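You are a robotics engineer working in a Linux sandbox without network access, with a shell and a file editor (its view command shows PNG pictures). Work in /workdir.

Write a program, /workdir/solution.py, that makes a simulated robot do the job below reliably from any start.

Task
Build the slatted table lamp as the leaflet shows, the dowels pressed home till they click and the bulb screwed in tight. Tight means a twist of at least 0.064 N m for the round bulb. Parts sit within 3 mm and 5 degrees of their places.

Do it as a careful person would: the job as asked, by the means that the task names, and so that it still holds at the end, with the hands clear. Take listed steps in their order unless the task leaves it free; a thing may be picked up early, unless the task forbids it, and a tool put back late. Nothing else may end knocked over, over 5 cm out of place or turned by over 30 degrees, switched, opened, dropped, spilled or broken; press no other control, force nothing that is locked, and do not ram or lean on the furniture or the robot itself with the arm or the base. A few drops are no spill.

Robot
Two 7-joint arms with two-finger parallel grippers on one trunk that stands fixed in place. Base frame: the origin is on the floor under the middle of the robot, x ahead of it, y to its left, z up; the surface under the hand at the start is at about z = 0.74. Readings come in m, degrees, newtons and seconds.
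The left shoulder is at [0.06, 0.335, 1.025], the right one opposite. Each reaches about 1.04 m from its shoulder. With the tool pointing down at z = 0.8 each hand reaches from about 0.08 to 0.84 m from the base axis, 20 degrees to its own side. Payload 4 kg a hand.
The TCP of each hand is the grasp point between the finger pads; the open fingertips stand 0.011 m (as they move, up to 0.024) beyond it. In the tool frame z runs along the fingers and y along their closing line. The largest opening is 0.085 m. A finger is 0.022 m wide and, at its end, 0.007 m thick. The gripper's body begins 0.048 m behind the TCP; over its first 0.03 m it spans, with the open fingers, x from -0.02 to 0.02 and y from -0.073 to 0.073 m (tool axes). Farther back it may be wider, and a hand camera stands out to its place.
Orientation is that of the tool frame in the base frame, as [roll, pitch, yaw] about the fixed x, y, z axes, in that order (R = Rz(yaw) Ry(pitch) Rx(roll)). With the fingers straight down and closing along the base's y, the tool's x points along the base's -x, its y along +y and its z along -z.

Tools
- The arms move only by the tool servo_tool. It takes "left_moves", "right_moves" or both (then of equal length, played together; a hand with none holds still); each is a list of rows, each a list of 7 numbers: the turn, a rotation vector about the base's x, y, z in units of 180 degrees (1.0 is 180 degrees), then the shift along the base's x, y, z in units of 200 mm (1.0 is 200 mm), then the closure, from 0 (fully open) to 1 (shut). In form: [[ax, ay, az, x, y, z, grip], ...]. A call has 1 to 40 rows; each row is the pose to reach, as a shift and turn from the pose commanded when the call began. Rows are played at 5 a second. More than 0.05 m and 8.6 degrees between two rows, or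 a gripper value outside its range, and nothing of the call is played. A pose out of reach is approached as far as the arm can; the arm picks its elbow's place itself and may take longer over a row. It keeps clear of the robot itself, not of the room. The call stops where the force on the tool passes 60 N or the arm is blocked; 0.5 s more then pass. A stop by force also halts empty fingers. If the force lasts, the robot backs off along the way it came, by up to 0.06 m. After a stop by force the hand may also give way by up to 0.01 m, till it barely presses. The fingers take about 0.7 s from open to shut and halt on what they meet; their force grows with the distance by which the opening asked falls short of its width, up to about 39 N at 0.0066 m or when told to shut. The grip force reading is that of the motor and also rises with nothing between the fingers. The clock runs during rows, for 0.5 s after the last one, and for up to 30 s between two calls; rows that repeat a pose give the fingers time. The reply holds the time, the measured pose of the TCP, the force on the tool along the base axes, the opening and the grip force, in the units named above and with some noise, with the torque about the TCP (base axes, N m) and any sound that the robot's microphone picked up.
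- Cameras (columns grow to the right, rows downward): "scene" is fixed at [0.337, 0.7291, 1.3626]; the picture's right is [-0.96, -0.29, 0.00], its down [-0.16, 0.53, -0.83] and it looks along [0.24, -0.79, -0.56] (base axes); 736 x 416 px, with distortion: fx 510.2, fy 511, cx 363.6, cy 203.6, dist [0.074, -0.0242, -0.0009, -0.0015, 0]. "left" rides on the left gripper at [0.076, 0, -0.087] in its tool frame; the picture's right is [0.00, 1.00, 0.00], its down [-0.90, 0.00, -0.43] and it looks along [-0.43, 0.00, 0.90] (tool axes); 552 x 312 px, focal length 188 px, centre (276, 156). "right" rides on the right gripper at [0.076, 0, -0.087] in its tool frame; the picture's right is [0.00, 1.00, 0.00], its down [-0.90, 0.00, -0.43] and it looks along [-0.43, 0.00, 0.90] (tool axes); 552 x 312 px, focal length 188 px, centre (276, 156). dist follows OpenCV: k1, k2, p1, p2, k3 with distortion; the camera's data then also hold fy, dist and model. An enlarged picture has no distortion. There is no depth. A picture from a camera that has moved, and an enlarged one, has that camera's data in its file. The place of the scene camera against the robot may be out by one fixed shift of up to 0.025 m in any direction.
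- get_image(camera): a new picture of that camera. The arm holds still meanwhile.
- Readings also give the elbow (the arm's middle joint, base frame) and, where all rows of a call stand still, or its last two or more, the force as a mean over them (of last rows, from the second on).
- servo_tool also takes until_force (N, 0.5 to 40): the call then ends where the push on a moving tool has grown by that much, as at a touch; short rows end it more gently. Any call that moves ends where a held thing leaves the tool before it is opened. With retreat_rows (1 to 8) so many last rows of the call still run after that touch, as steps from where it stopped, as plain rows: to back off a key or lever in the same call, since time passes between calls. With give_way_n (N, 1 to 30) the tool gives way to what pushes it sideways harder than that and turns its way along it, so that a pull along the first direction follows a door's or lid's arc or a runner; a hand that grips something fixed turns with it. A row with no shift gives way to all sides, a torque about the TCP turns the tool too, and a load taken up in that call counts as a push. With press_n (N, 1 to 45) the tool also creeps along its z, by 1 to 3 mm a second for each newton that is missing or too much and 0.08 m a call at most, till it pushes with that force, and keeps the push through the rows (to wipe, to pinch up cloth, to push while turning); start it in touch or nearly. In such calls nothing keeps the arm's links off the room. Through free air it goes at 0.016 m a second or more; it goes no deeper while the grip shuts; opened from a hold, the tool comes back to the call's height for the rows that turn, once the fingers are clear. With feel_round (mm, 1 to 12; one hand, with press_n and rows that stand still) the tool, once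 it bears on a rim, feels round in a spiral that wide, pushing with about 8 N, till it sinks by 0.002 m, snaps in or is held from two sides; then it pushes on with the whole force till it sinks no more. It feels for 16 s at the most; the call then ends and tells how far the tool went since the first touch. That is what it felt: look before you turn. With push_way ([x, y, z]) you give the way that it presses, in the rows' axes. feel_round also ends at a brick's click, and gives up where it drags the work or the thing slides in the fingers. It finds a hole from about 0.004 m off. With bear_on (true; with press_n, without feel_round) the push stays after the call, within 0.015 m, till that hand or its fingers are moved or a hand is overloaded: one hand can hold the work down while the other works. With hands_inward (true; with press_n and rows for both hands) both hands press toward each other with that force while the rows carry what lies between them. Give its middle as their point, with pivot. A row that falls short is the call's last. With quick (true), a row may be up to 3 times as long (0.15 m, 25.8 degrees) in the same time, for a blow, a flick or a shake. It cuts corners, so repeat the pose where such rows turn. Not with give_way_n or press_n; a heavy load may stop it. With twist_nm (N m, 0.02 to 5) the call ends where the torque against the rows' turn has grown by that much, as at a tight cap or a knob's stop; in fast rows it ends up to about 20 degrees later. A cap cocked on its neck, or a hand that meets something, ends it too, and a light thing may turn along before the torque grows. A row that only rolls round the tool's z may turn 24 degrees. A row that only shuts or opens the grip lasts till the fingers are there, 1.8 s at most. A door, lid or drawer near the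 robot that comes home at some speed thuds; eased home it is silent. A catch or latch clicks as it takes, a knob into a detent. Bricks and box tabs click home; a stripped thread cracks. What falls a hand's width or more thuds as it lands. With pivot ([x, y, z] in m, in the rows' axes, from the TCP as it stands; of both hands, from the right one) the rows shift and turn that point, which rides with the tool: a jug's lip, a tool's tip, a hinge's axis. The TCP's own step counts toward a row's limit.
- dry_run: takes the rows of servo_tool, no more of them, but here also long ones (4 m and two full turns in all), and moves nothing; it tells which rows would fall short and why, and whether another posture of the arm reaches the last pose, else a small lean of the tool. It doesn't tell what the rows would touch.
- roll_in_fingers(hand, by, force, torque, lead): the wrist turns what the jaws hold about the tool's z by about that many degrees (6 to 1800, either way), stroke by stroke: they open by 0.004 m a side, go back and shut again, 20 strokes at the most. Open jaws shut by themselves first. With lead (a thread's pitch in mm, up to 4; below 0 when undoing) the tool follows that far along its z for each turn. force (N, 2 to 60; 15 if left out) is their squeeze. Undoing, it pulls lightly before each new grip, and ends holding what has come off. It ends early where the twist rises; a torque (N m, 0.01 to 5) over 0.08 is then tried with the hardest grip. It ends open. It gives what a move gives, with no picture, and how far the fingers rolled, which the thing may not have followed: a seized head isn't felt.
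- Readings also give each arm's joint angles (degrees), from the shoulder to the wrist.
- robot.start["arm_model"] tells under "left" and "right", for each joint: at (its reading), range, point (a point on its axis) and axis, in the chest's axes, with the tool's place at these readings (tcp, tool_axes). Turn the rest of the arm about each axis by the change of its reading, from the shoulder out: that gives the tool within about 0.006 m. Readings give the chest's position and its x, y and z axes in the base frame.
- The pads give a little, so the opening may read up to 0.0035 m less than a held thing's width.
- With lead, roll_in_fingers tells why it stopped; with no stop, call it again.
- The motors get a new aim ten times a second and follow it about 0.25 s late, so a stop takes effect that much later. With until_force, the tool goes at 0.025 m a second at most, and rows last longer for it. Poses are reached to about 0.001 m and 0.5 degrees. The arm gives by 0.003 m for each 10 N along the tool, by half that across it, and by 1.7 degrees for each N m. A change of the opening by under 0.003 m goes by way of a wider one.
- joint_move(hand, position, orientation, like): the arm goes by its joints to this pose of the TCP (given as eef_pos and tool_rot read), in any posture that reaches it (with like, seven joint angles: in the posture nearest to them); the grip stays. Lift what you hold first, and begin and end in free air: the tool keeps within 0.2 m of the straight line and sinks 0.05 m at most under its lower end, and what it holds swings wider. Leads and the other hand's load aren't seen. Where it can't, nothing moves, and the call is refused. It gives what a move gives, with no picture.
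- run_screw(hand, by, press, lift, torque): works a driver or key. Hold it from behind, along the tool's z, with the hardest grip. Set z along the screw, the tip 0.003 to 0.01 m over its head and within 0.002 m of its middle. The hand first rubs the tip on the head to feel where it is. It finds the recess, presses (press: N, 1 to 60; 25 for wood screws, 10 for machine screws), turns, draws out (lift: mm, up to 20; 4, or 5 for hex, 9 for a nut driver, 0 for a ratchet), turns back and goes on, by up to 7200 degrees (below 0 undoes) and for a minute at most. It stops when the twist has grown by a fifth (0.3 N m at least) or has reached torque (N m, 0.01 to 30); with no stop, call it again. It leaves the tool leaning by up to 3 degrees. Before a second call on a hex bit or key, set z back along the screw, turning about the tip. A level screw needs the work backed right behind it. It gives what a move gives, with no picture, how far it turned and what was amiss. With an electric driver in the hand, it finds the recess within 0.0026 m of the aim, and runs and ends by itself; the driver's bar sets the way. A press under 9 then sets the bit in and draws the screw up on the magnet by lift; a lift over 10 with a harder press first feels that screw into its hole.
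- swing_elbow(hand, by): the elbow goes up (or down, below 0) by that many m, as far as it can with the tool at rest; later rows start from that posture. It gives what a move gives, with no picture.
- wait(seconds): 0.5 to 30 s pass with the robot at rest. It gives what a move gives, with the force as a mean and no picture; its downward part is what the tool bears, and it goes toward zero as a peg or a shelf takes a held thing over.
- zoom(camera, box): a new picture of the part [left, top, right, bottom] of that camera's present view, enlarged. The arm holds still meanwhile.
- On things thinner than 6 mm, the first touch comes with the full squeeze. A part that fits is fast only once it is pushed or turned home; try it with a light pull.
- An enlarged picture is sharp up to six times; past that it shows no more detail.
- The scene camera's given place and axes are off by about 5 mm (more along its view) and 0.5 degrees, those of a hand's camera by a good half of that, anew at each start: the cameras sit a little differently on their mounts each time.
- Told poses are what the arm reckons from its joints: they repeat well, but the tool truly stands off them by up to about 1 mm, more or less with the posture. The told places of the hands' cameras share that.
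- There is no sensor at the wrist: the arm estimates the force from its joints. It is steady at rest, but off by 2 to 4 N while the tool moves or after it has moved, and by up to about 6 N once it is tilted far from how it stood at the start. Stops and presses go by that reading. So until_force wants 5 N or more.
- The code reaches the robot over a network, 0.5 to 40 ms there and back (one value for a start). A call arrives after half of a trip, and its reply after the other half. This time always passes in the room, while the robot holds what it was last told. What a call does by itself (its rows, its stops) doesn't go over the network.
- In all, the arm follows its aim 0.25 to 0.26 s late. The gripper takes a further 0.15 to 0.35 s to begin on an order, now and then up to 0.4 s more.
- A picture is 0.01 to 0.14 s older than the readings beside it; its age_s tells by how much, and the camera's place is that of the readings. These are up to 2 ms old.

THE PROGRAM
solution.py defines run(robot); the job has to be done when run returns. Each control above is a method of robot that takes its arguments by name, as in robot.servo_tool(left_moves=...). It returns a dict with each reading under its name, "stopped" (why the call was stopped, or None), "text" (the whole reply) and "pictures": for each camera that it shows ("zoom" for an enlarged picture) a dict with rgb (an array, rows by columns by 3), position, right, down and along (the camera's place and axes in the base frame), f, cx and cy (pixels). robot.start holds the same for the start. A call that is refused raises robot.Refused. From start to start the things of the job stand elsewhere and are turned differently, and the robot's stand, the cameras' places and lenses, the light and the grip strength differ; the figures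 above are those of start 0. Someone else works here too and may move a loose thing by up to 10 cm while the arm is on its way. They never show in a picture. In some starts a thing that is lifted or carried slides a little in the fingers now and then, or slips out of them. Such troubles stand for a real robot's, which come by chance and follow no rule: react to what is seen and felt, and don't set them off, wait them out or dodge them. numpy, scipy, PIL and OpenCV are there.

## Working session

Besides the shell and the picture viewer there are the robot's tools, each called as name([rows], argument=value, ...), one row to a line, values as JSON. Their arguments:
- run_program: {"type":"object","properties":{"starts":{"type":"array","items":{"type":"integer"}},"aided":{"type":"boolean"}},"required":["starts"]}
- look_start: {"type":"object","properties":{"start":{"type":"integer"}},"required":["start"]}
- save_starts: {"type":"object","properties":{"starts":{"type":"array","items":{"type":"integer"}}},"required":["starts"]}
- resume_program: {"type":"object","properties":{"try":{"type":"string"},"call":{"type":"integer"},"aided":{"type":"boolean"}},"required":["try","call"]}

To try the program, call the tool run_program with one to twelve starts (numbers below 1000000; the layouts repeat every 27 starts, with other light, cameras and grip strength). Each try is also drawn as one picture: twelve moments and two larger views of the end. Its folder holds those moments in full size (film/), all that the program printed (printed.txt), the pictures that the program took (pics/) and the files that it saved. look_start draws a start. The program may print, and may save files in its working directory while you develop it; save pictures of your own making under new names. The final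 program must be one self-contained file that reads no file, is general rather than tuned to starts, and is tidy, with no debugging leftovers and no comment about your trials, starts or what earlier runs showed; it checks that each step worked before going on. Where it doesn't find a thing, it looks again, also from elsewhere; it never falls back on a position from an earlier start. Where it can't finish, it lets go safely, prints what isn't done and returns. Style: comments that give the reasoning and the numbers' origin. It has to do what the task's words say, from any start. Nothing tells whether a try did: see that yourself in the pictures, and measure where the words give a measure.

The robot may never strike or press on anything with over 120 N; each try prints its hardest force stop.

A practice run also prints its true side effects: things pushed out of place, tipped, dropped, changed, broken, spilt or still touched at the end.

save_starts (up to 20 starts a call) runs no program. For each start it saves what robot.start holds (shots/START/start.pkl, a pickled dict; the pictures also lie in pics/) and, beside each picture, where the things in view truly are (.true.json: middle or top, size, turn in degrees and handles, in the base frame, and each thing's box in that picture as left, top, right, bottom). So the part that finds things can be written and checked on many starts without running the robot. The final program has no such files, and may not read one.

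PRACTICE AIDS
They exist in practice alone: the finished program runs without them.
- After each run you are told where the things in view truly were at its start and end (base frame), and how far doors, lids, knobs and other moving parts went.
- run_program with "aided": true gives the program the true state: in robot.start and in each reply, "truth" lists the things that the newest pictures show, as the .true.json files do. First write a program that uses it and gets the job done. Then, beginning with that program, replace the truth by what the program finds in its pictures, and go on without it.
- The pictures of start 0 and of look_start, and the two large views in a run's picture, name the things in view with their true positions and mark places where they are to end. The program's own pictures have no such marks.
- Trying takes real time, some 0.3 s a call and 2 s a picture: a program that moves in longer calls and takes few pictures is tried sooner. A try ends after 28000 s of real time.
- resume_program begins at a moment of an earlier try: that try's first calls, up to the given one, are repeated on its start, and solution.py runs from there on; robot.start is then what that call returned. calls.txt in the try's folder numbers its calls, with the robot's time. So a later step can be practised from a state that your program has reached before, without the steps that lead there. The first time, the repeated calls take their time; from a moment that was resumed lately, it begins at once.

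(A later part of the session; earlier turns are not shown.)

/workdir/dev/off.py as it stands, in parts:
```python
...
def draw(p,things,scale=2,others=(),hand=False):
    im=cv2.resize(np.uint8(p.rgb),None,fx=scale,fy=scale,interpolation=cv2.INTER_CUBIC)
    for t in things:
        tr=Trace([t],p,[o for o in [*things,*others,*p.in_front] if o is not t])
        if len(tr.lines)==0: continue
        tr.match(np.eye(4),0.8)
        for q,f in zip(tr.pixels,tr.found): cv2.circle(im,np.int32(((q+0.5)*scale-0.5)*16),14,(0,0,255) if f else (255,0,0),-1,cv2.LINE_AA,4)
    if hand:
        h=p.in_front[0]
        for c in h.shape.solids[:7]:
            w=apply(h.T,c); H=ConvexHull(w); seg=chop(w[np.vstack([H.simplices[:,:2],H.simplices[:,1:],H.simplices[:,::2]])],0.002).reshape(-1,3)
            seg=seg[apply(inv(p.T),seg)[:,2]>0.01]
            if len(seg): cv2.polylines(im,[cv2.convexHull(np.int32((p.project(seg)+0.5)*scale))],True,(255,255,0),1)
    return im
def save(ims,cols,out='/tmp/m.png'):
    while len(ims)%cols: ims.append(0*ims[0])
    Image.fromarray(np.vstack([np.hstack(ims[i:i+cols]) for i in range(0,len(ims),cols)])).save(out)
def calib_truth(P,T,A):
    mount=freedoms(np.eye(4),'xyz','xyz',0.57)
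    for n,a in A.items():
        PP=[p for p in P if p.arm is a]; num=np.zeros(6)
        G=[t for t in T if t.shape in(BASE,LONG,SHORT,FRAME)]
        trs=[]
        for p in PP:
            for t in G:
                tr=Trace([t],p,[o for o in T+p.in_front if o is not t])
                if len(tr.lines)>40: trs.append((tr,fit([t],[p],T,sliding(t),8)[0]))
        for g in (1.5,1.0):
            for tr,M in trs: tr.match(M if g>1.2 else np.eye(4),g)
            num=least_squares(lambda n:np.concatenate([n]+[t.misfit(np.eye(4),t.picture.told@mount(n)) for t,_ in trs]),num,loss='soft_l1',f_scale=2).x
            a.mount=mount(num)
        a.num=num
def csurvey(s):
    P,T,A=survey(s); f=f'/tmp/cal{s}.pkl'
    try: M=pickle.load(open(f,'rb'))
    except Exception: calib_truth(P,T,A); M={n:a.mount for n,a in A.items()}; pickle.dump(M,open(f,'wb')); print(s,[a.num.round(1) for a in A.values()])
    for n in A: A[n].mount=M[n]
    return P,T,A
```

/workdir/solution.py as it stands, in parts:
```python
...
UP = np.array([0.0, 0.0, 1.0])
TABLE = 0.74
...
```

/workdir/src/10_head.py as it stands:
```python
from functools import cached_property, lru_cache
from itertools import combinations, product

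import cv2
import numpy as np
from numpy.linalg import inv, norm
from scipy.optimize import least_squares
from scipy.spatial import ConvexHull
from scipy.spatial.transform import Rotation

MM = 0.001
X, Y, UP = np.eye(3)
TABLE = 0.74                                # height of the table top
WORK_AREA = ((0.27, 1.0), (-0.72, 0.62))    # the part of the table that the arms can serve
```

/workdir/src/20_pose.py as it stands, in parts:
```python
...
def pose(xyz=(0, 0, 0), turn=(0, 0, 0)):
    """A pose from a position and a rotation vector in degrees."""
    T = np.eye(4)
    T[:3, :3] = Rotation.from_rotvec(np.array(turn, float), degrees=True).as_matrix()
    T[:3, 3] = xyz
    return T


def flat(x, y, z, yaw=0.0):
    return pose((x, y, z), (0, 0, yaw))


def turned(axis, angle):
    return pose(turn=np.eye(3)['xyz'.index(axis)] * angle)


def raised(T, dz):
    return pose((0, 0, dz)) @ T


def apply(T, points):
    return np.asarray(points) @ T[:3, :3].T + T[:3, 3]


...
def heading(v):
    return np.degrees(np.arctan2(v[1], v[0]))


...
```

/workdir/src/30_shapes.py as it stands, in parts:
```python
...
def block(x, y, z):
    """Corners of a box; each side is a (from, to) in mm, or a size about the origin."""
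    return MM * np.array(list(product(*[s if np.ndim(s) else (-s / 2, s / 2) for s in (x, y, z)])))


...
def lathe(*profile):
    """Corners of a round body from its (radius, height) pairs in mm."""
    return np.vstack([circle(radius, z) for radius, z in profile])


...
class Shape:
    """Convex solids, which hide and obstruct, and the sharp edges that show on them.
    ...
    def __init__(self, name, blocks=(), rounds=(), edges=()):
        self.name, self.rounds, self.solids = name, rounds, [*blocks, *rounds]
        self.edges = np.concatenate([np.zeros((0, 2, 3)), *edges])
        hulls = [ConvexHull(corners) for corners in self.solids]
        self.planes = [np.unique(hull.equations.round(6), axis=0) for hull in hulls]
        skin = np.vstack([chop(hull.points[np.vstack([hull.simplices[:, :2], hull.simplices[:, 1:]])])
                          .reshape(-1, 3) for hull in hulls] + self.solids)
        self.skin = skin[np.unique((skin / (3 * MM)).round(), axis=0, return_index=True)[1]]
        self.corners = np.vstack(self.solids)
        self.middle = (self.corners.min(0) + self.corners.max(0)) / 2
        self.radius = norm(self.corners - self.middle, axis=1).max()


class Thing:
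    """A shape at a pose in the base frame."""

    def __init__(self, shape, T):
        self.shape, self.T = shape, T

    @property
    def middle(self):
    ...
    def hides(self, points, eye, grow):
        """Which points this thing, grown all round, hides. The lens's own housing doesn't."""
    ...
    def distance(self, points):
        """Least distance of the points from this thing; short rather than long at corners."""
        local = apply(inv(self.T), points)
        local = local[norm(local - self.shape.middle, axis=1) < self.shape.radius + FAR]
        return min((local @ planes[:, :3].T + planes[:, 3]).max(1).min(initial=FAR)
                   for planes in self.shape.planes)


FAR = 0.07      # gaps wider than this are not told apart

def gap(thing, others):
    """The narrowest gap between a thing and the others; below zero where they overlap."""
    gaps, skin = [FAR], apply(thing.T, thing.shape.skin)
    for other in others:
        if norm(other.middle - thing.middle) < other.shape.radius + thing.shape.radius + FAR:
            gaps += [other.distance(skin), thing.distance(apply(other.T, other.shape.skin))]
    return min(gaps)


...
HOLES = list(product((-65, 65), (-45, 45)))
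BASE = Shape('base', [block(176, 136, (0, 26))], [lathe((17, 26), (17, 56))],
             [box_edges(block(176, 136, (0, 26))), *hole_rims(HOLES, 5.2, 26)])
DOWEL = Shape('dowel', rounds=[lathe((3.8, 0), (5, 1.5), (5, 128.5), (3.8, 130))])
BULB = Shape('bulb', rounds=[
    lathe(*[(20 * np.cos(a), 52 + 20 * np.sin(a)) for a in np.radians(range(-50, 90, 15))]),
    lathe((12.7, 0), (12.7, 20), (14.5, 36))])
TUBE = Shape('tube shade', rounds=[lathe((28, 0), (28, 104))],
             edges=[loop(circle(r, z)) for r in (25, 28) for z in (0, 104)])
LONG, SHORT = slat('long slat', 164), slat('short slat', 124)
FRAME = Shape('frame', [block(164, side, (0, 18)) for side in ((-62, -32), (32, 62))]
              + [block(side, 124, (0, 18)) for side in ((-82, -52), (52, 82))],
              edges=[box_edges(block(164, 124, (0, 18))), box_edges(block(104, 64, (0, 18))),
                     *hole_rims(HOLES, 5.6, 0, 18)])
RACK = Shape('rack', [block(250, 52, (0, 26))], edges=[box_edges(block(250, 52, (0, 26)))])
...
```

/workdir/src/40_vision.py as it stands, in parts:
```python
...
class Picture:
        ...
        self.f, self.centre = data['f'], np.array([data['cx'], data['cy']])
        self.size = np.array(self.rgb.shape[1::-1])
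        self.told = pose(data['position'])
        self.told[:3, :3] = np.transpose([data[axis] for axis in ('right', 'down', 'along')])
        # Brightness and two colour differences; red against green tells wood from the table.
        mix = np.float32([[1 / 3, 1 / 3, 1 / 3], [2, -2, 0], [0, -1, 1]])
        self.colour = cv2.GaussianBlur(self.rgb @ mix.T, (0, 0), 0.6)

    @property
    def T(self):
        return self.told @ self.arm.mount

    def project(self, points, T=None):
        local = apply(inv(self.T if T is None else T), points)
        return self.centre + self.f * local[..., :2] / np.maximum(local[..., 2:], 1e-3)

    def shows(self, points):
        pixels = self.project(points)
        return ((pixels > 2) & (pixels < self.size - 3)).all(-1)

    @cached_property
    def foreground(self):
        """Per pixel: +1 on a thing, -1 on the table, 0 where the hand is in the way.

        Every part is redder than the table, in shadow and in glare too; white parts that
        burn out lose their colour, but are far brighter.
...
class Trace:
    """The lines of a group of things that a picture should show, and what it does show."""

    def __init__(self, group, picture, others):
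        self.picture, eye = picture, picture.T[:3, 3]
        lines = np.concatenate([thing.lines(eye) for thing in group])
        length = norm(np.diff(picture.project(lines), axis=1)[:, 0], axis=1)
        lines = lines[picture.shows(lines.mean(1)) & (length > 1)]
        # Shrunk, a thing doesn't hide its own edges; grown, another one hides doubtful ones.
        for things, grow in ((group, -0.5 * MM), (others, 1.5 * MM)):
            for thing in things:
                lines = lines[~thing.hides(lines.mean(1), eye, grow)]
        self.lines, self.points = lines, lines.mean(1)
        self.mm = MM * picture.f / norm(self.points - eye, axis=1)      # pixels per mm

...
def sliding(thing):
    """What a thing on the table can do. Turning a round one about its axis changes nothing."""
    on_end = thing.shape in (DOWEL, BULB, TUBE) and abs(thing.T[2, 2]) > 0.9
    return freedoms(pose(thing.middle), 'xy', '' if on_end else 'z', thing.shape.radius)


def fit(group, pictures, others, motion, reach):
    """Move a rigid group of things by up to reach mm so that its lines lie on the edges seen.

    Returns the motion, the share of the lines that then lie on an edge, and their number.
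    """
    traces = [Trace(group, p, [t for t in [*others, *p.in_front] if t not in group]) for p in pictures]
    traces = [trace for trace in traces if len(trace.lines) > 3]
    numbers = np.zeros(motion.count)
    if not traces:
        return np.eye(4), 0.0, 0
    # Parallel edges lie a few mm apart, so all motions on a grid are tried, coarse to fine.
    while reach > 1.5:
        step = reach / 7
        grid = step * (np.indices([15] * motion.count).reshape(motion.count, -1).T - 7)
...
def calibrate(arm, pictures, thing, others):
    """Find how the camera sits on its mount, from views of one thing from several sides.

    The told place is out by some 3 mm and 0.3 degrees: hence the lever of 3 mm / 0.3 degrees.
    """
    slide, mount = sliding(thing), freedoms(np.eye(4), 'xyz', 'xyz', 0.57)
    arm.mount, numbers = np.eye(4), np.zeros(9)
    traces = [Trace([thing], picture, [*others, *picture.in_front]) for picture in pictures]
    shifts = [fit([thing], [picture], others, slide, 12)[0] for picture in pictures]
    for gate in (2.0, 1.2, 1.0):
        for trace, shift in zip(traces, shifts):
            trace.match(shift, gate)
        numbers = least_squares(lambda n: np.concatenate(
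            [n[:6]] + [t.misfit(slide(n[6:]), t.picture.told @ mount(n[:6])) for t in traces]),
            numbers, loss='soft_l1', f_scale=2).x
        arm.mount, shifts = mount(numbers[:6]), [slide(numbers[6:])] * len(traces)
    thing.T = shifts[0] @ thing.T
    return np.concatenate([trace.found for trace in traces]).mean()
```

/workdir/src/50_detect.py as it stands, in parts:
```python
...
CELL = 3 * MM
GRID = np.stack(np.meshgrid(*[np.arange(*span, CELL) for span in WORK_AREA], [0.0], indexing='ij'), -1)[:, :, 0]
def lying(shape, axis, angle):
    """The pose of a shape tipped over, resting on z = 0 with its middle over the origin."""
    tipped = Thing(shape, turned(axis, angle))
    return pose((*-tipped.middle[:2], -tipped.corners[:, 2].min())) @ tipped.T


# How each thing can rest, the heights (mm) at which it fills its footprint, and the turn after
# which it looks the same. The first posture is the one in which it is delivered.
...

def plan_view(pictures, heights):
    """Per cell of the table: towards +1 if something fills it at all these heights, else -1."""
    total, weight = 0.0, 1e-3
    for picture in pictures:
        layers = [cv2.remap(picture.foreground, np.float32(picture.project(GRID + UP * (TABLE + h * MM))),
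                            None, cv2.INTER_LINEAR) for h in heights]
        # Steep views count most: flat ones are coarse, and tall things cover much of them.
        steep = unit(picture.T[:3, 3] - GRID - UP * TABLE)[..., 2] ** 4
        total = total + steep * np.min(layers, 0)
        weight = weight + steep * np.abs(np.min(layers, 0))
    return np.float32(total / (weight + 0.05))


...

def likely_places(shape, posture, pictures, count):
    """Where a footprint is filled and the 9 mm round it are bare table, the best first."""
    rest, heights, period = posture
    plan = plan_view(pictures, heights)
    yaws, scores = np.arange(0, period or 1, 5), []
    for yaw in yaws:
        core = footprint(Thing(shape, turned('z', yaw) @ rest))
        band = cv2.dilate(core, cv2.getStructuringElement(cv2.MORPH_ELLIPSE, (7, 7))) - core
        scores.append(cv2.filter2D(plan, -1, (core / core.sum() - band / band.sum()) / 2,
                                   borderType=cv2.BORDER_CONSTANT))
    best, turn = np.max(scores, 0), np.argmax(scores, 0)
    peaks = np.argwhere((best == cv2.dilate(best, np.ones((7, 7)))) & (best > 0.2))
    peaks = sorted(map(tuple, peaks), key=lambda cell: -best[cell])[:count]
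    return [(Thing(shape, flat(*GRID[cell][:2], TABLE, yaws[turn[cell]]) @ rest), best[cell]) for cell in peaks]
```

```bash
cd /workdir
python3 - <<'E'
s=open('src/30_shapes.py').read()
s=s.replace("((-62, -32), (32, 62))","((-62, -34), (34, 62))").replace("((-82, -52), (52, 82))","((-82, -54), (54, 82))").replace("block(104, 64, (0, 18))","block(108, 68, (0, 18))")
s=s.replace("[lathe((17, 26), (17, 56))],","[lathe((24, 26), (24, 33)), lathe((17, 26), (17, 56))],").replace("for r in (25, 28)","for r in (24.8, 28)")
s=s.replace("""        self.name, self.rounds, self.solids = name, rounds, [*blocks, *rounds]
""","""        self.name, self.blocks, self.rounds, self.solids = name, blocks, rounds, [*blocks, *rounds]
""")
s=s.replace("""axis=1).max()


class Thing:""","""axis=1).max()

    def plus(self, other, T):
        \"\"\"This shape with another one built in at the pose T.\"\"\"
        return Shape(self.name, [*self.blocks, *[apply(T, c) for c in other.blocks]],
                     [*self.rounds, *[apply(T, c) for c in other.rounds]],
                     [self.edges, apply(T, other.edges)])


class Thing:""")
s=s.replace("""    @property
    def middle(self):""","""    @property
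    def name(self):
        return self.shape.name

    @property
    def skin(self):
        return apply(self.T, self.shape.skin)

    @property
    def middle(self):""")
s=s.replace("gaps, skin = [FAR], apply(thing.T, thing.shape.skin)","gaps, skin = [FAR], thing.skin").replace("thing.distance(apply(other.T, other.shape.skin))","thing.distance(other.skin)")
open('src/30_shapes.py','w').write(s)

s=open('src/40_vision.py').read()
s=s.replace('''"""The lines of a group of things that a picture should show, and what it does show."""

    def __init__(self, group, picture, others):''','''"""The lines of a thing that a picture should show, and the edges that it does show there."""

    def __init__(self, thing, picture, others):''')
s=s.replace("np.concatenate([thing.lines(eye) for thing in group])","thing.lines(eye)")
s=s.replace("""        for things, grow in ((group, -0.5 * MM), (others, 1.5 * MM)):
            for thing in things:
                lines = lines[~thing.hides(lines.mean(1), eye, grow)]
""","""        for other in {thing, *others, *picture.in_front}:
            lines = lines[~other.hides(lines.mean(1), eye, -0.5 * MM if other is thing else 1.5 * MM)]
""")
s=s.replace("def fit(group, pictures","def fit(thing, pictures").replace("Move a rigid group of things by up to reach mm so that its lines lie on the edges seen.","Find the motion, of up to reach mm, that lays a thing's lines on the edges seen.")
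s=s.replace("traces = [Trace(group, p, [t for t in [*others, *p.in_front] if t not in group]) for p in pictures]","traces = [Trace(thing, picture, others) for picture in pictures]")
s=s.replace("Trace([thing], picture, [*others, *picture.in_front])","Trace(thing, picture, others)").replace("fit([thing], [picture]","fit(thing, [picture]")
s=s.replace("""    def shows(self, points):
        pixels = self.project(points)
        return ((pixels > 2) & (pixels < self.size - 3)).all(-1)
""","""    def shows(self, points, others=()):
        \"\"\"Which points lie within the picture and behind none of the others.\"\"\"
        pixels = self.project(points)
        shown = ((pixels > 2) & (pixels < self.size - 3)).all(-1)
        for other in others:
            shown &= ~other.hides(points, self.T[:3, 3], 1.5 * MM)
        return shown
""")
open('src/40_vision.py','w').write(s)

s=open('src/50_detect.py').read()
a=s.index("# How each thing can rest"); b=s.index("def plan_view")
s=s[:a]+'''# How each thing can rest, the heights (mm) at which it then fills its footprint, and the turn
# after which it looks the same. The first posture is the one in which it is delivered; the
# second base is for a half-built lamp. Big things come first, as small ones fit onto them too.
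POSTURES = {
    'base': [(np.eye(4), (0, 26), 180), (turned('z', 180), (0, 26), 180)],
    'rack': [(np.eye(4), (0, 26), 180)],
    'frame': [(np.eye(4), (0, 18), 180)],
    'tube shade': [(np.eye(4), (0, 104), 0), (lying(TUBE, 'y', 90), (26,), 180)],
    'long slat': [(np.eye(4), (0, 22), 180), (lying(LONG, 'x', 90), (0, 22), 180)],
    'short slat': [(np.eye(4), (0, 22), 180), (lying(SHORT, 'x', 90), (0, 22), 180)],
    'bulb': [(np.eye(4), (52,), 0), (lying(BULB, 'y', 82), (18,), 360)],
    'dowel': [(pose((0, 0, 6 * MM)), (60, 130), 0), (lying(DOWEL, 'y', 90), (5,), 180)],
}


'''+s[b:]
s=s.replace('''def plan_view(pictures, heights):
    """Per cell of the table: towards +1 if something fills it at all these heights, else -1."""
    total, weight = 0.0, 1e-3
    for picture in pictures:
        layers = [cv2.remap(picture.foreground, np.float32(picture.project(GRID + UP * (TABLE + h * MM))),
                            None, cv2.INTER_LINEAR) for h in heights]
''','''def plan_view(pictures, heights, known=()):
    """Per cell of the table: towards +1 if something fills it at all these heights, else -1.

    Where a known thing covers the view, that is weak evidence that nothing else is there.
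    """
    total, weight = 0.0, 1e-3
    for picture in pictures:
        seen = picture.foreground.copy()
        for thing in known:
            for corners in thing.shape.solids:
                corners = apply(thing.T, corners)
                if picture.shows(corners).any():
                    outline = cv2.convexHull(np.int32(picture.project(corners).clip(-3000, 3000).round()))
                    cv2.polylines(cv2.fillConvexPoly(seen, outline, -0.3), [outline], True, -0.3, 3)
        layers = [cv2.remap(seen, np.float32(picture.project(GRID + UP * (TABLE + h * MM))),
                            None, cv2.INTER_LINEAR) for h in heights]
''')
s=s.replace("def likely_places(shape, posture, pictures, count):","def likely_places(shape, posture, pictures, known):").replace("plan = plan_view(pictures, heights)","plan = plan_view(pictures, heights, known)")
a=s.index("    peaks = np.argwhere(")
s=s[:a]+'''    peaks = np.argwhere((best == cv2.dilate(best, np.ones((5, 5)))) & (best > 0.25))
    for cell in sorted(map(tuple, peaks), key=lambda cell: -best[cell])[:24]:
        yield Thing(shape, flat(*GRID[cell][:2], TABLE, yaws[turn[cell]]) @ rest)


def emptiness(thing, picture):
    """The share of a thing's skin in view through which the picture shows the table."""
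    skin = thing.skin
    pixels = picture.project(skin[picture.shows(skin, picture.in_front)]).round().astype(int)
    seen = cv2.dilate(picture.foreground, np.ones((3, 3)))[pixels[:, 1], pixels[:, 0]]
    return np.sum(seen < -0.3) / max(len(seen), 0.3 * len(skin))


def judge(thing, pictures, known):
    """Fit a guess to the two pictures that show it best; returns the evidence for it, or 0."""
    def worth(picture):
        shown = picture.shows(thing.skin[::5], [*known, *picture.in_front]).mean()
        return shown / norm(picture.T[:3, 3] - thing.middle) ** 3

    views = sorted(pictures, key=worth)[-2:]
    shift, share, count = fit(thing, views, known, sliding(thing), 10)
    thing.T = shift @ thing.T
    real = share > 0.68 and count > 12 and max(emptiness(thing, view) for view in views) < 0.06
    return (share - 0.55) * count if real else 0


def room_for(thing, known):
    """Things don't overlap, but for a standing dowel, which needs a hole on the rack's axis."""
    if thing.shape is DOWEL and thing.T[2, 2] > 0.9:
        return gap(thing, [k for k in known if k.shape is not RACK]) > 0 and any(
            (np.abs(apply(inv(k.T), thing.middle)[:2]) < (0.12, 0.008)).all()
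            for k in known if k.shape is RACK)
    return gap(thing, known) > -4 * MM


def discover(shapes, pictures, known):
    """Look in wide pictures for things of these shapes, beside those that are known."""
    found = []
    for name, postures in POSTURES.items():
        wanted = [shape for shape in shapes if shape.name == name]
        others = known + found
        guesses = [guess for posture in postures if wanted
                   for guess in likely_places(wanted[0], posture, pictures, others)
                   if room_for(guess, others)]
        merits = [judge(guess, pictures, others) for guess in guesses]
        for i in np.argsort(merits)[::-1]:
            if wanted and merits[i] > 0 and room_for(guesses[i], known + found):
                found.append(guesses[i])
                wanted.pop()
    return found


def map_clutter(pictures, known):
    """Points that fill whatever is neither bare table nor a known thing.

    Its height can't be seen. The tallest such thing is the leaflet, which leans back from its
    foot, rising 1.3 mm per mm to 0.25 m; all clutter is taken to do so, from 20 mm on.
    """
    taken = cv2.morphologyEx(np.uint8(plan_view(pictures, (0,), known) > -0.05),
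                             cv2.MORPH_OPEN, np.ones((5, 5)))
    depth = np.zeros(taken.shape)
    for row in range(1, len(taken)):
        depth[row] = taken[row] * (depth[row - 1] + CELL)
    cells, tops = GRID[::3, ::3][taken[::3, ::3] > 0], depth[::3, ::3][taken[::3, ::3] > 0]
    tops = np.minimum(0.02 + 1.3 * tops, 0.25)
    return np.vstack([(cells + UP * (TABLE + tops - down)[:, None])[tops > down]
                      for down in np.arange(0, 0.25, 0.02)])


'''
open('src/50_detect.py','w').write(s)
s=open('dev/off.py').read()
s=s.replace("Trace([t],","Trace(t,").replace("fit([t],","fit(t,")
open('dev/off.py','w').write(s)
E
cat > /tmp/a.py <<'E'
exec(open('/workdir/dev/off.py').read())
KIT=[BASE,RACK,FRAME,TUBE,BULB]+[DOWEL,LONG,SHORT]*4
ims=[]
for s in range(27,39):
    P,T,A=csurvey(s); P=P[::2]; t0=time.time()
    F=discover(KIT,P,[]); dt=time.time()-t0
    bad=[(f.name,f.middle.round(3).tolist(),round(f.T[2,2],1)) for f in F if f.shape is not RACK and not(any(o.shape is f.shape and norm(o.middle-f.middle)<0.002 for o in T) and f.T[2,2]>0.9)]
    extra=discover(KIT,P,F)
    print(s,len(F),len(T)+1,round(dt,1),'bad',bad,'extra',[(f.name,f.middle[:2].round(2).tolist(),round(f.T[2,2])) for f in extra])
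    C=map_clutter(P,F); im=np.zeros(GRID.shape[:2]+(3,),np.uint8); im[...,1]=np.uint8(plan_view(P,(0,),F)*60+60)
    for pts,ch in [(C[C[:,2].argsort()],0)]+[(f.skin,2) for f in F]:
        ij=np.int32((pts[:,:2]-GRID[0,0,:2])/CELL+.5).clip(0,np.array(GRID.shape[:2])-1); im[ij[:,0],ij[:,1],ch]=255 if ch else np.clip(120+(pts[:,2]-TABLE)*500,0,255)
    ims.append(im[::-1,::-1].copy())
save(ims,3); print(len(C))
E
python3 /tmp/a.py
```

```text
27 17 17 13.5 bad [('long slat', [0.683, 0.197, 0.752], np.float64(0.0)), ('short slat', [0.349, -0.255, 0.752], np.float64(0.0)), ('dowel', [0.816, -0.317, 0.745], np.float64(0.0)), ('dowel', [0.482, -0.238, 0.745], np.float64(0.0)), ('dowel', [0.505, -0.652, 0.745], np.float64(0.0)), ('dowel', [0.744, 0.555, 0.745], np.float64(0.0))] extra [('long slat', [0.41, -0.03], 1), ('long slat', [0.41, -0.03], 0), ('long slat', [0.34, -0.66], 0), ('long slat', [0.72, 0.55], 0), ('bulb', [0.63, 0.55], 0), ('dowel', [0.89, -0.65], 0)]
28 15 17 12.8 bad [('long slat', [0.333, 0.118, 0.752], np.float64(0.0)), ('long slat', [0.671, 0.18, 0.752], np.float64(0.0)), ('short slat', [0.515, -0.356, 0.752], np.float64(0.0)), ('dowel', [0.838, -0.295, 0.745], np.float64(0.0)), ('dowel', [0.744, 0.486, 0.745], np.float64(0.0))] extra [('long slat', [0.58, 0.18], 0), ('long slat', [0.58, 0.04], 1), ('long slat', [0.58, 0.18], 1), ('long slat', [0.58, 0.04], 0), ('short slat', [0.5, -0.2], 1), ('short slat', [0.5, -0.2], 0), ('short slat', [0.72, 0.43], 0)]
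29 14 17 13.2 bad [('short slat', [0.725, -0.363, 0.752], np.float64(0.0)), ('dowel', [0.838, -0.095, 0.745], np.float64(0.0)), ('dowel', [0.516, -0.554, 0.745], np.float64(0.0))] extra [('short slat', [0.55, -0.16], 1), ('short slat', [0.56, -0.16], 0), ('dowel', [0.37, -0.55], 0)]
30 14 17 13.4 bad [('long slat', [0.707, 0.335, 0.752], np.float64(0.0)), ('short slat', [0.648, -0.381, 0.752], np.float64(0.0)), ('dowel', [0.835, -0.131, 0.745], np.float64(0.0))] extra [('long slat', [0.4, 0.17], 1), ('long slat', [0.4, 0.17], 0), ('short slat', [0.53, -0.25], 1), ('short slat', [0.53, -0.25], 0), ('dowel', [0.84, -0.13], 0)]
31 17 17 12.3 bad [('short slat', [0.336, -0.22, 0.752], np.float64(0.0)), ('dowel', [0.837, -0.198, 0.745], np.float64(0.0)), ('dowel', [0.762, -0.152, 0.745], np.float64(0.0)), ('dowel', [0.485, -0.653, 0.745], np.float64(0.0)), ('dowel', [0.744, 0.556, 0.745], np.float64(0.0))] extra [('long slat', [0.72, 0.55], 0), ('dowel', [0.76, -0.15], 0)]
32 17 17 12.6 bad [('dowel', [0.826, -0.259, 0.745], np.float64(0.0)), ('dowel', [0.328, -0.702, 0.745], np.float64(0.0)), ('dowel', [0.712, 0.531, 0.745], np.float64(0.0)), ('dowel', [0.744, 0.541, 0.745], np.float64(0.0))] extra [('tube shade', [0.55, -0.71], 0)]
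33 16 17 12.3 bad [('short slat', [0.416, -0.307, 0.752], np.float64(0.0)), ('dowel', [0.804, -0.168, 0.745], np.float64(0.0)), ('dowel', [0.744, 0.541, 0.745], np.float64(0.0)), ('dowel', [0.329, -0.702, 0.745], np.float64(0.0)), ('dowel', [0.711, 0.519, 0.745], np.float64(0.0))] extra [('short slat', [0.7, -0.35], 1), ('short slat', [0.7, -0.34], 0)]
34 17 17 13.1 bad [('short slat', [0.647, -0.309, 0.752], np.float64(0.0)), ('bulb', [0.629, 0.487, 0.758], np.float64(0.1)), ('dowel', [0.809, -0.206, 0.745], np.float64(0.0)), ('dowel', [0.33, -0.702, 0.745], np.float64(0.0)), ('dowel', [0.711, 0.534, 0.745], np.float64(0.0)), ('dowel', [0.744, 0.559, 0.745], np.float64(0.0))] extra [('tube shade', [0.55, -0.71], 0), ('short slat', [0.59, -0.46], 1), ('short slat', [0.59, -0.46], 0)]
35 16 17 12.8 bad [('short slat', [0.405, -0.35, 0.752], np.float64(0.0)), ('dowel', [0.837, -0.245, 0.745], np.float64(0.0)), ('dowel', [0.744, 0.491, 0.745], np.float64(0.0)), ('dowel', [0.71, 0.545, 0.745], np.float64(0.0))] extra [('short slat', [0.52, -0.24], 1)]
36 16 17 12.3 bad [('long slat', [0.771, -0.033, 0.752], np.float64(0.0)), ('bulb', [0.631, 0.547, 0.758], np.float64(0.1)), ('dowel', [0.837, -0.196, 0.745], np.float64(0.0)), ('dowel', [0.711, 0.555, 0.745], np.float64(0.0)), ('dowel', [0.744, 0.553, 0.745], np.float64(0.0))] extra [('long slat', [0.55, 0.27], 1), ('long slat', [0.37, -0.66], 1), ('long slat', [0.55, 0.27], 0)]
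37 17 17 11.0 bad [('long slat', [0.72, 0.267, 0.752], np.float64(0.0)), ('short slat', [0.42, 0.039, 0.752], np.float64(0.0)), ('dowel', [0.837, -0.173, 0.745], np.float64(0.0)), ('dowel', [0.562, 0.244, 0.745], np.float64(0.0)), ('dowel', [0.744, 0.552, 0.745], np.float64(0.0)), ('dowel', [0.711, 0.552, 0.745], np.float64(0.0))] extra [('long slat', [0.35, -0.66], 0), ('short slat', [0.54, -0.39], 1), ('short slat', [0.54, -0.39], 0), ('bulb', [0.63, 0.55], 0)]
38 13 17 11.8 bad [('dowel', [0.83, -0.302, 0.745], np.float64(0.0))] extra []
11927
```

View /tmp/m.png

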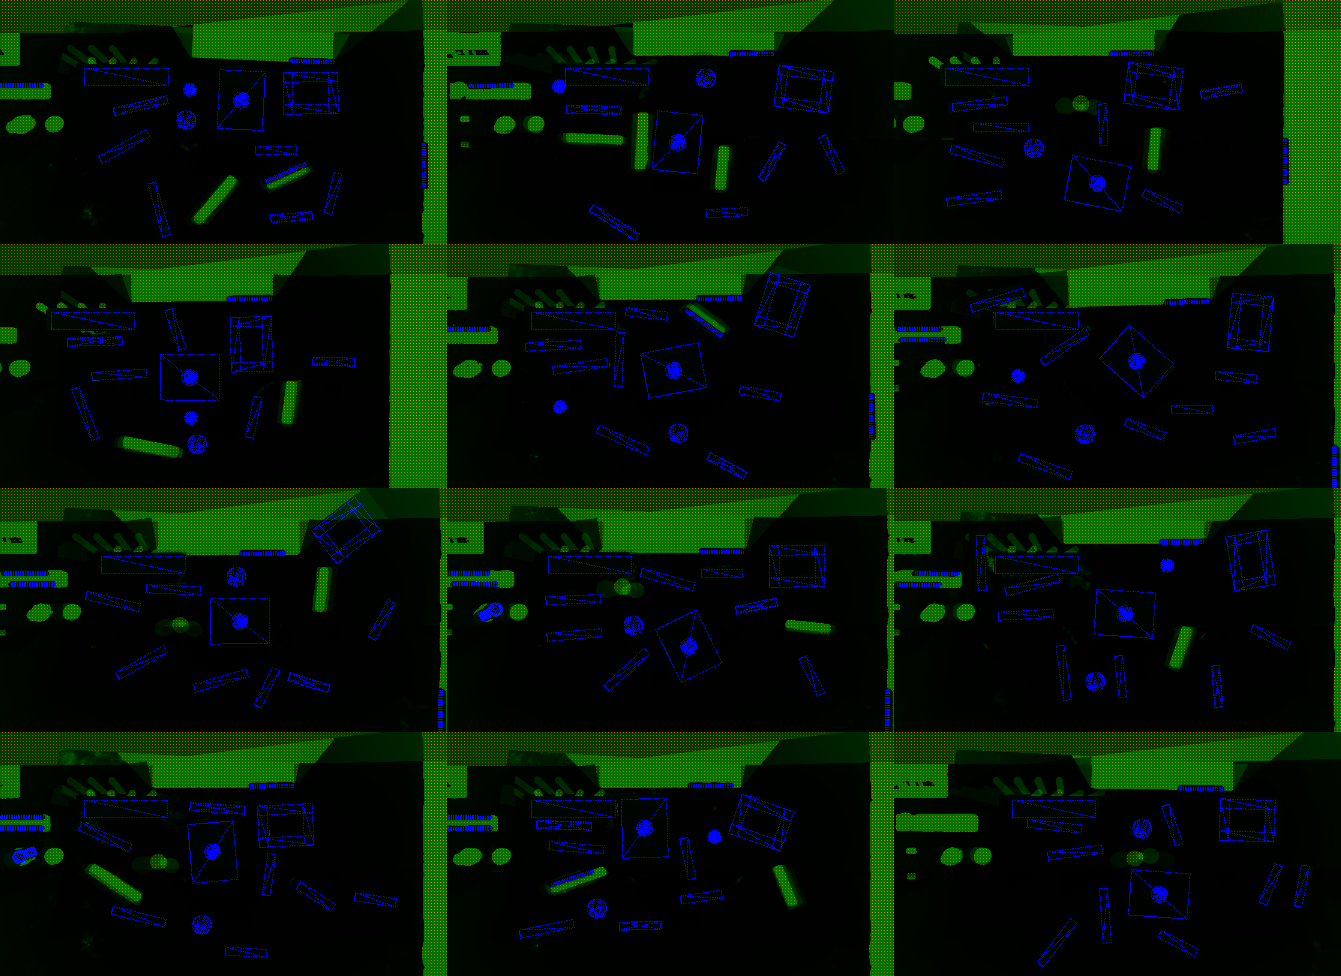

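```bash
cd /workdir; python3 - <<'E'
s=open('src/50_detect.py').read()
s=s.replace("def likely_places(shape, posture, pictures, known):","def likely_places(shape, posture, pictures):").replace("plan = plan_view(pictures, heights, known)","plan = plan_view(pictures, heights)")
s=s.replace("key=lambda cell: -best[cell])[:24]:","key=lambda cell: -best[cell]):")
s=s.replace("(60, 130), 0)","(70, 128), 0)")
a=s.index("def room_for"); b=s.index("def map_clutter")
s=s[:a]+'''def room_for(thing, known, clutter):
    """Things don't overlap, but for a standing dowel, which needs a hole on the rack's axis."""
    if thing.shape is DOWEL and thing.T[2, 2] > 0.9:
        return gap(thing, [k for k in known if k.shape is not RACK]) > 0 and any(
            (np.abs(apply(inv(k.T), thing.middle)[:2]) < (0.12, 0.008)).all()
            for k in known if k.shape is RACK)
    # Sunk a little, a thing's top lies inside any other of the same height that it overlaps.
    sunk = Thing(thing.shape, raised(thing.T, -5 * MM))
    return gap(sunk, known) > -3 * MM and (norm(clutter[:, :2] - thing.middle[:2], axis=1) > 9 * MM).all()


def discover(shapes, pictures, known, clutter):
    """Look in wide pictures for things of these shapes, beside those that are known.

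    Fallen things are looked for only once the clutter is mapped, as it has look-alikes.
    """
    found = []
    for name, postures in POSTURES.items():
        wanted, guesses = [shape for shape in shapes if shape.name == name], []
        for posture in postures[:2 if len(clutter) else 1] if wanted else ():
            places = likely_places(wanted[0], posture, pictures)
            guesses += islice((g for g in places if room_for(g, known + found, clutter)), len(wanted) + 7)
        merits = [judge(guess, pictures, known + found) for guess in guesses]
        for i in np.argsort(merits)[::-1]:
            if wanted and merits[i] > 0 and room_for(guesses[i], known + found, clutter):
                found.append(guesses[i])
                wanted.pop()
    return found


'''+s[b:]
open('src/50_detect.py','w').write(s)
E
sed -i 's/import combinations, product/import combinations, islice, product/' src/10_head.py
cat > /tmp/a.py <<'E'
exec(open('/workdir/dev/off.py').read())
R={}
for s in range(27,39):
    P,T,A=csurvey(s); P=P[::2]
    d=[t for t in T if t.shape is DOWEL]; T.append(Thing(RACK,flat(0.7695,np.mean([t.middle[1] for t in d])-0.03,TABLE,90)))
    for t in T:
        known=[o for o in T if o is not t]
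        views=sorted(P,key=lambda p:p.shows(t.skin[::5],[*known,*p.in_front]).mean()/norm(p.T[:3,3]-t.middle)**3)[-2:]
        M,sh,n=fit(t,views,known,sliding(t),6); t.T=M@t.T
        R.setdefault(t.name,[]).append((sh,n,max(emptiness(t,v) for v in views)))
for k,v in R.items(): v=np.array(v); print(k,'share',np.percentile(v[:,0],[0,10,50]).round(2),'n',np.percentile(v[:,1],[0,50]),'empty',np.percentile(v[:,2],[50,90,100]).round(2))
E
python3 /tmp/a.py
```

```text
base share [0.88 0.89 0.96] n [364. 471.] empty [0. 0. 0.]
tube shade share [0.8  0.85 0.88] n [147. 208.] empty [0.   0.04 0.06]
long slat share [0.84 0.88 0.98] n [211. 283.] empty [0. 0. 0.]
short slat share [0.76 0.9  0.97] n [184. 236.] empty [0.   0.01 0.03]
frame share [0.9  0.94 0.96] n [449. 657.] empty [0. 0. 0.]
dowel share [0.89 0.97 0.99] n [ 54. 101.] empty [0. 0. 0.]
bulb share [0.83 0.87 0.91] n [72. 81.] empty [0.03 0.09 0.14]
rack share [0.82 0.82 0.84] n [291.  317.5] empty [0. 0. 0.]
```

```bash
cd /workdir; sed -i 's/np.sum(seen < -0.3)/np.sum(seen < -0.8)/; s/for view in views) < 0.06/for view in views) < 0.14/' src/50_detect.py; python3 /tmp/a.py | grep -E "bulb|tube"
cat > /tmp/a.py <<'E'
exec(open('/workdir/dev/off.py').read())
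KIT=[BASE,RACK,FRAME,TUBE,BULB]+[DOWEL,LONG,SHORT]*4
W={}
for s in range(27,39):
    P,T,A=csurvey(s); P=P[::2]; t0=time.time()
    F=discover(KIT,P,[],np.zeros((0,3))); dt=time.time()-t0
    bad=[(f.name,f.middle.round(3).tolist(),round(f.T[2,2],1)) for f in F if f.shape is not RACK and not(any(o.shape is f.shape and norm(o.middle-f.middle)<0.002 for o in T) and f.T[2,2]>0.9)]
    C=map_clutter(P,F)
    extra=discover(KIT,P,F,C)
    # take all away and find again with all postures
    again=discover([f.shape for f in F if f.shape is not RACK],P,[f for f in F if f.shape is RACK],C)
    bad2=[(f.name,f.middle.round(3).tolist(),round(f.T[2,2],1)) for f in again if not(any(o.shape is f.shape and norm(o.middle-f.middle)<0.002 for o in T) and f.T[2,2]>0.9)]
    print(s,len(F),len(again),round(dt,1),'bad',bad,'extra',[(f.name,f.middle[:2].round(2).tolist(),round(f.T[2,2])) for f in extra],'again',bad2)
    W[s]=([(f.name,f.T) for f in F],C)
pickle.dump(W,open('/tmp/worlds.pkl','wb'))
E
python3 /tmp/a.py
```

```text
tube shade share [0.8  0.85 0.88] n [147. 208.] empty [0.   0.02 0.04]
bulb share [0.83 0.87 0.91] n [72. 81.] empty [0.02 0.07 0.11]
27 17 16 3.6 bad [] extra [('long slat', [0.68, 0.2], 0), ('long slat', [0.56, 0.25], 0), ('long slat', [0.37, 0.14], 0), ('long slat', [0.41, -0.03], 0), ('short slat', [0.35, -0.26], 0), ('short slat', [0.55, -0.21], 0), ('short slat', [0.47, -0.24], 0)] again [('long slat', [0.683, 0.197, 0.752], np.float64(0.0)), ('short slat', [0.349, -0.255, 0.752], np.float64(0.0))]
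28 17 16 3.6 bad [] extra [('long slat', [0.67, 0.18], 0), ('short slat', [0.52, -0.36], 0), ('dowel', [0.8, 0.09], 0)] again [('long slat', [0.333, 0.118, 0.752], np.float64(0.0)), ('long slat', [0.671, 0.18, 0.752], np.float64(0.0)), ('long slat', [0.585, 0.177, 0.752], np.float64(0.0)), ('short slat', [0.515, -0.356, 0.752], np.float64(0.0))]
29 17 16 3.9 bad [] extra [('long slat', [0.62, 0.3], 0), ('long slat', [0.53, 0.37], 0), ('short slat', [0.63, -0.01], 0), ('short slat', [0.56, -0.16], 0), ('short slat', [0.73, -0.36], 0)] again [('short slat', [0.725, -0.363, 0.752], np.float64(0.0))]
30 17 16 4.8 bad [] extra [('long slat', [0.61, 0.26], 0), ('long slat', [0.4, 0.17], 0), ('long slat', [0.71, 0.33], 0), ('short slat', [0.74, 0.09], 0), ('short slat', [0.65, -0.38], 0), ('dowel', [0.76, 0.3], 1)] again [('long slat', [0.707, 0.335, 0.752], np.float64(0.0)), ('short slat', [0.648, -0.381, 0.752], np.float64(0.0))]
31 17 16 4.5 bad [] extra [('long slat', [0.63, 0.22], 0), ('long slat', [0.7, 0.3], 0), ('short slat', [0.79, 0.02], 0), ('short slat', [0.77, -0.16], 0), ('dowel', [0.76, 0.28], 1)] again [('short slat', [0.336, -0.22, 0.752], np.float64(0.0))]
32 16 15 4.4 bad [] extra [('long slat', [0.34, 0.16], 0), ('long slat', [0.53, 0.27], 0), ('short slat', [0.44, -0.13], 0), ('short slat', [0.42, -0.46], 0)] again []
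33 17 16 4.0 bad [] extra [('long slat', [0.48, 0.2], 0), ('short slat', [0.69, -0.34], 0), ('short slat', [0.4, -0.18], 0)] again [('short slat', [0.416, -0.307, 0.752], np.float64(0.0))]
34 17 16 4.2 bad [] extra [('long slat', [0.67, 0.24], 0), ('long slat', [0.56, 0.24], 0), ('short slat', [0.74, -0.21], 0), ('short slat', [0.59, -0.46], 0)] again [('short slat', [0.647, -0.309, 0.752], np.float64(0.0))]
35 16 15 4.3 bad [('short slat', [0.755, 0.357, 0.751], np.float64(1.0))] extra [('dowel', [0.8, 0.12], 0)] again [('short slat', [0.755, 0.357, 0.751], np.float64(1.0))]
36 17 16 4.5 bad [] extra [('long slat', [0.77, -0.03], 0), ('long slat', [0.45, 0.2], 0), ('short slat', [0.34, -0.12], 0), ('short slat', [0.5, -0.51], 0), ('short slat', [0.51, -0.33], 0), ('dowel', [0.33, -0.12], 0)] again [('long slat', [0.771, -0.033, 0.752], np.float64(0.0))]
37 16 15 4.3 bad [] extra [('long slat', [0.56, 0.23], 0), ('long slat', [0.65, 0.23], 0), ('short slat', [0.54, -0.4], 0), ('short slat', [0.5, -0.14], 0), ('dowel', [0.76, 0.28], 1)] again [('short slat', [0.42, 0.039, 0.752], np.float64(0.0))]
38 16 15 3.9 bad [] extra [('long slat', [0.45, -0.02], 0), ('short slat', [0.37, -0.23], 0), ('short slat', [0.72, -0.22], 0), ('short slat', [0.54, -0.51], 0), ('dowel', [0.8, 0.09], 0)] again []
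```

```bash
cd /workdir; python3 - <<'E'
s=open('src/50_detect.py').read()
a=s.index("def room_for"); b=s.index("def discover")
s=s[:a]+'''def overlap(a, b):
    """Whether the footprints of two things share more than a third of a dowel's end (25 mm2)."""
    outlines = [[cv2.convexHull(np.float32(apply(thing.T, corners)[:, :2] / MM))
                 for corners in thing.shape.solids] for thing in (a, b)]
    return any(cv2.intersectConvexConvex(p, q)[0] > 25 for p, q in product(*outlines))


def room_for(thing, known, clutter, pull=0.0):
    """Things don't overlap, but for a standing dowel, which needs a hole on the rack's axis."""
    near = [k for k in known if norm(k.middle - thing.middle) < k.shape.radius + thing.shape.radius]
    if thing.shape is DOWEL and thing.T[2, 2] > 0.9:
        return gap(thing, [k for k in near if k.shape is not RACK]) > 10 * MM and any(
            (np.abs(apply(inv(k.T), thing.middle)[:2]) < (0.12, 0.008)).all()
            for k in near if k.shape is RACK)
    return (not any(overlap(thing, k) for k in near)
            and (norm(clutter[:, :2] - thing.middle[:2], axis=1) > 9 * MM).all())


'''+s[b:]
s=s.replace(", pull=0.0","").replace("a third of a dowel's end (25 mm2)","rough fits may (150 mm2)").replace("[0] > 25 for","[0] > 150 for")
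s=s.replace("        merits = [judge(guess, pictures, known + found) for guess in guesses]\n","""        # From afar a slat on its side looks much like an upright one, which is the likelier.
        merits = [judge(guess, pictures, known + found) * (1 if upright(guess) else 0.7)
                  for guess in guesses]
""")
s=s.replace("thing.shape is DOWEL and thing.T[2, 2] > 0.9","thing.shape is DOWEL and upright(thing)")
open('src/50_detect.py','w').write(s)
s=open('src/40_vision.py').read()
s=s.replace("and abs(thing.T[2, 2]) > 0.9","and upright(thing)")
open('src/40_vision.py','w').write(s)
s=open('src/30_shapes.py').read()
s=s.replace("FAR = 0.07 ","def upright(thing):\n    return abs(thing.T[2, 2]) > 0.9\n\n\nFAR = 0.07 ")
open('src/30_shapes.py','w').write(s)
s=open('/tmp/a.py').read()
s=s.replace("    W[s]=","    print('   miss',[(o.name,o.middle[:2]) for o in T if not any(o.shape is f.shape and norm(o.middle-f.middle)<0.002 for f in F)]) if len(F)<17 else 0\n    W[s]=").replace("[(f.name,f.T) for f in F]","[(f.name,f.T) for f in T+[f for f in F if f.shape is RACK]]")
open('/tmp/a.py','w').write(s)
E
python3 /tmp/a.py
```

```text
27 17 16 3.7 bad [] extra [] again []
28 17 16 3.8 bad [] extra [] again []
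29 17 16 3.6 bad [] extra [] again []
30 17 16 3.7 bad [] extra [] again []
31 17 16 3.8 bad [] extra [] again []
32 16 15 4.3 bad [] extra [] again []
   miss [('long slat', array([0.831, 0.309]))]
33 17 16 4.0 bad [] extra [] again []
34 17 16 3.8 bad [] extra [] again []
35 16 15 3.7 bad [('short slat', [0.755, 0.357, 0.751], np.float64(1.0))] extra [] again [('short slat', [0.755, 0.357, 0.751], np.float64(1.0))]
   miss [('long slat', array([0.775, 0.358])), ('short slat', array([ 0.525, -0.239]))]
36 17 16 4.5 bad [] extra [] again []
37 16 15 4.2 bad [] extra [] again []
   miss [('long slat', array([0.72 , 0.268]))]
38 16 15 4.0 bad [] extra [] again []
   miss [('long slat', array([0.717, 0.138]))]
```

```bash
cd /workdir; python3 - <<'E'
s=open('src/50_detect.py').read()
s=s.replace("def likely_places(shape, posture, pictures):","def likely_places(shape, posture, pictures, known):").replace("plan = plan_view(pictures, heights)","plan = plan_view(pictures, heights, [k for k in known if (shape, k.shape) != (DOWEL, RACK)])")
s=s.replace("likely_places(wanted[0], posture, pictures)","likely_places(wanted[0], posture, pictures, known + found)")
s=s.replace("def plan_view(pictures, heights, known=()):","def plan_view(pictures, heights, known):")
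open('src/50_detect.py','w').write(s)
E
python3 /tmp/a.py
```

```text
27 17 16 3.9 bad [] extra [] again []
28 17 16 4.3 bad [] extra [] again []
29 17 16 4.1 bad [] extra [] again []
30 17 16 3.8 bad [] extra [] again []
31 17 16 3.6 bad [] extra [] again []
32 16 15 3.4 bad [] extra [] again []
   miss [('long slat', array([0.831, 0.309]))]
33 17 16 3.5 bad [] extra [] again []
34 17 16 4.1 bad [] extra [] again []
35 16 15 4.0 bad [('short slat', [0.755, 0.357, 0.751], np.float64(1.0))] extra [] again [('short slat', [0.755, 0.357, 0.751], np.float64(1.0))]
   miss [('long slat', array([0.775, 0.358])), ('short slat', array([ 0.525, -0.239]))]
36 16 15 3.5 bad [] extra [] again []
   miss [('long slat', array([0.684, 0.303]))]
37 17 16 3.6 bad [] extra [] again []
38 17 16 3.4 bad [] extra [] again []
```

```bash
cd /workdir; cat > /tmp/b.py <<'E'
exec(open('/workdir/dev/off.py').read())
ims=[]
for s,xy in ((32,(0.831,0.309)),(35,(0.775,0.358)),(36,(0.684,0.303))):
    P,T,A=csurvey(s); P=P[::2]
    F=discover([BASE,RACK,FRAME,TUBE],P,[],np.zeros((0,3)))
    for i,g in enumerate(likely_places(LONG,POSTURES['long slat'][0],P,F)):
        if norm(g.middle[:2]-xy)<0.04: print(s,i,g.middle,heading(g.T[:3,0]).round(),room_for(g,F,np.zeros((0,3))),judge(g,P,F),g.middle,[emptiness(g,p).round(2) for p in P])
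    t=[t for t in T if norm(t.middle[:2]-xy)<0.005][0]; print(heading(t.T[:3,0]))
    pv=plan_view(P,(0,22),F); ims.append(cv2.resize(np.uint8(np.repeat(pv[::-1,::-1,None]*127+128,3,2))[:156,:276],None,fx=2,fy=2)); ims.append(np.uint8(P[1].rgb))
save(ims,2)
E
python3 /tmp/b.py
```

```text
32 11 [0.831 0.312 0.751] 110.0 True 103.94999999999999 [0.8315 0.3089 0.751 ] [np.float64(0.0), np.float64(0.0), np.float64(0.0), np.float64(0.0), np.float64(0.0), np.float64(0.0), np.float64(0.0), np.float64(0.0)]
106.99999999999999
35 11 [0.774 0.357 0.751] 0.0 True 99.85 [0.7752 0.3579 0.751 ] [np.float64(0.0), np.float64(0.0), np.float64(0.0), np.float64(0.0), np.float64(0.0), np.float64(0.0), np.float64(0.0), np.float64(0.0)]
-178.0
36 12 [0.687 0.303 0.751] 65.0 True 112.94999999999999 [0.6843 0.3038 0.751 ] [np.float64(0.0), np.float64(0.0), np.float64(0.0), np.float64(0.0), np.float64(0.0), np.float64(0.0), np.float64(0.0), np.float64(0.0)]
-113.0
```

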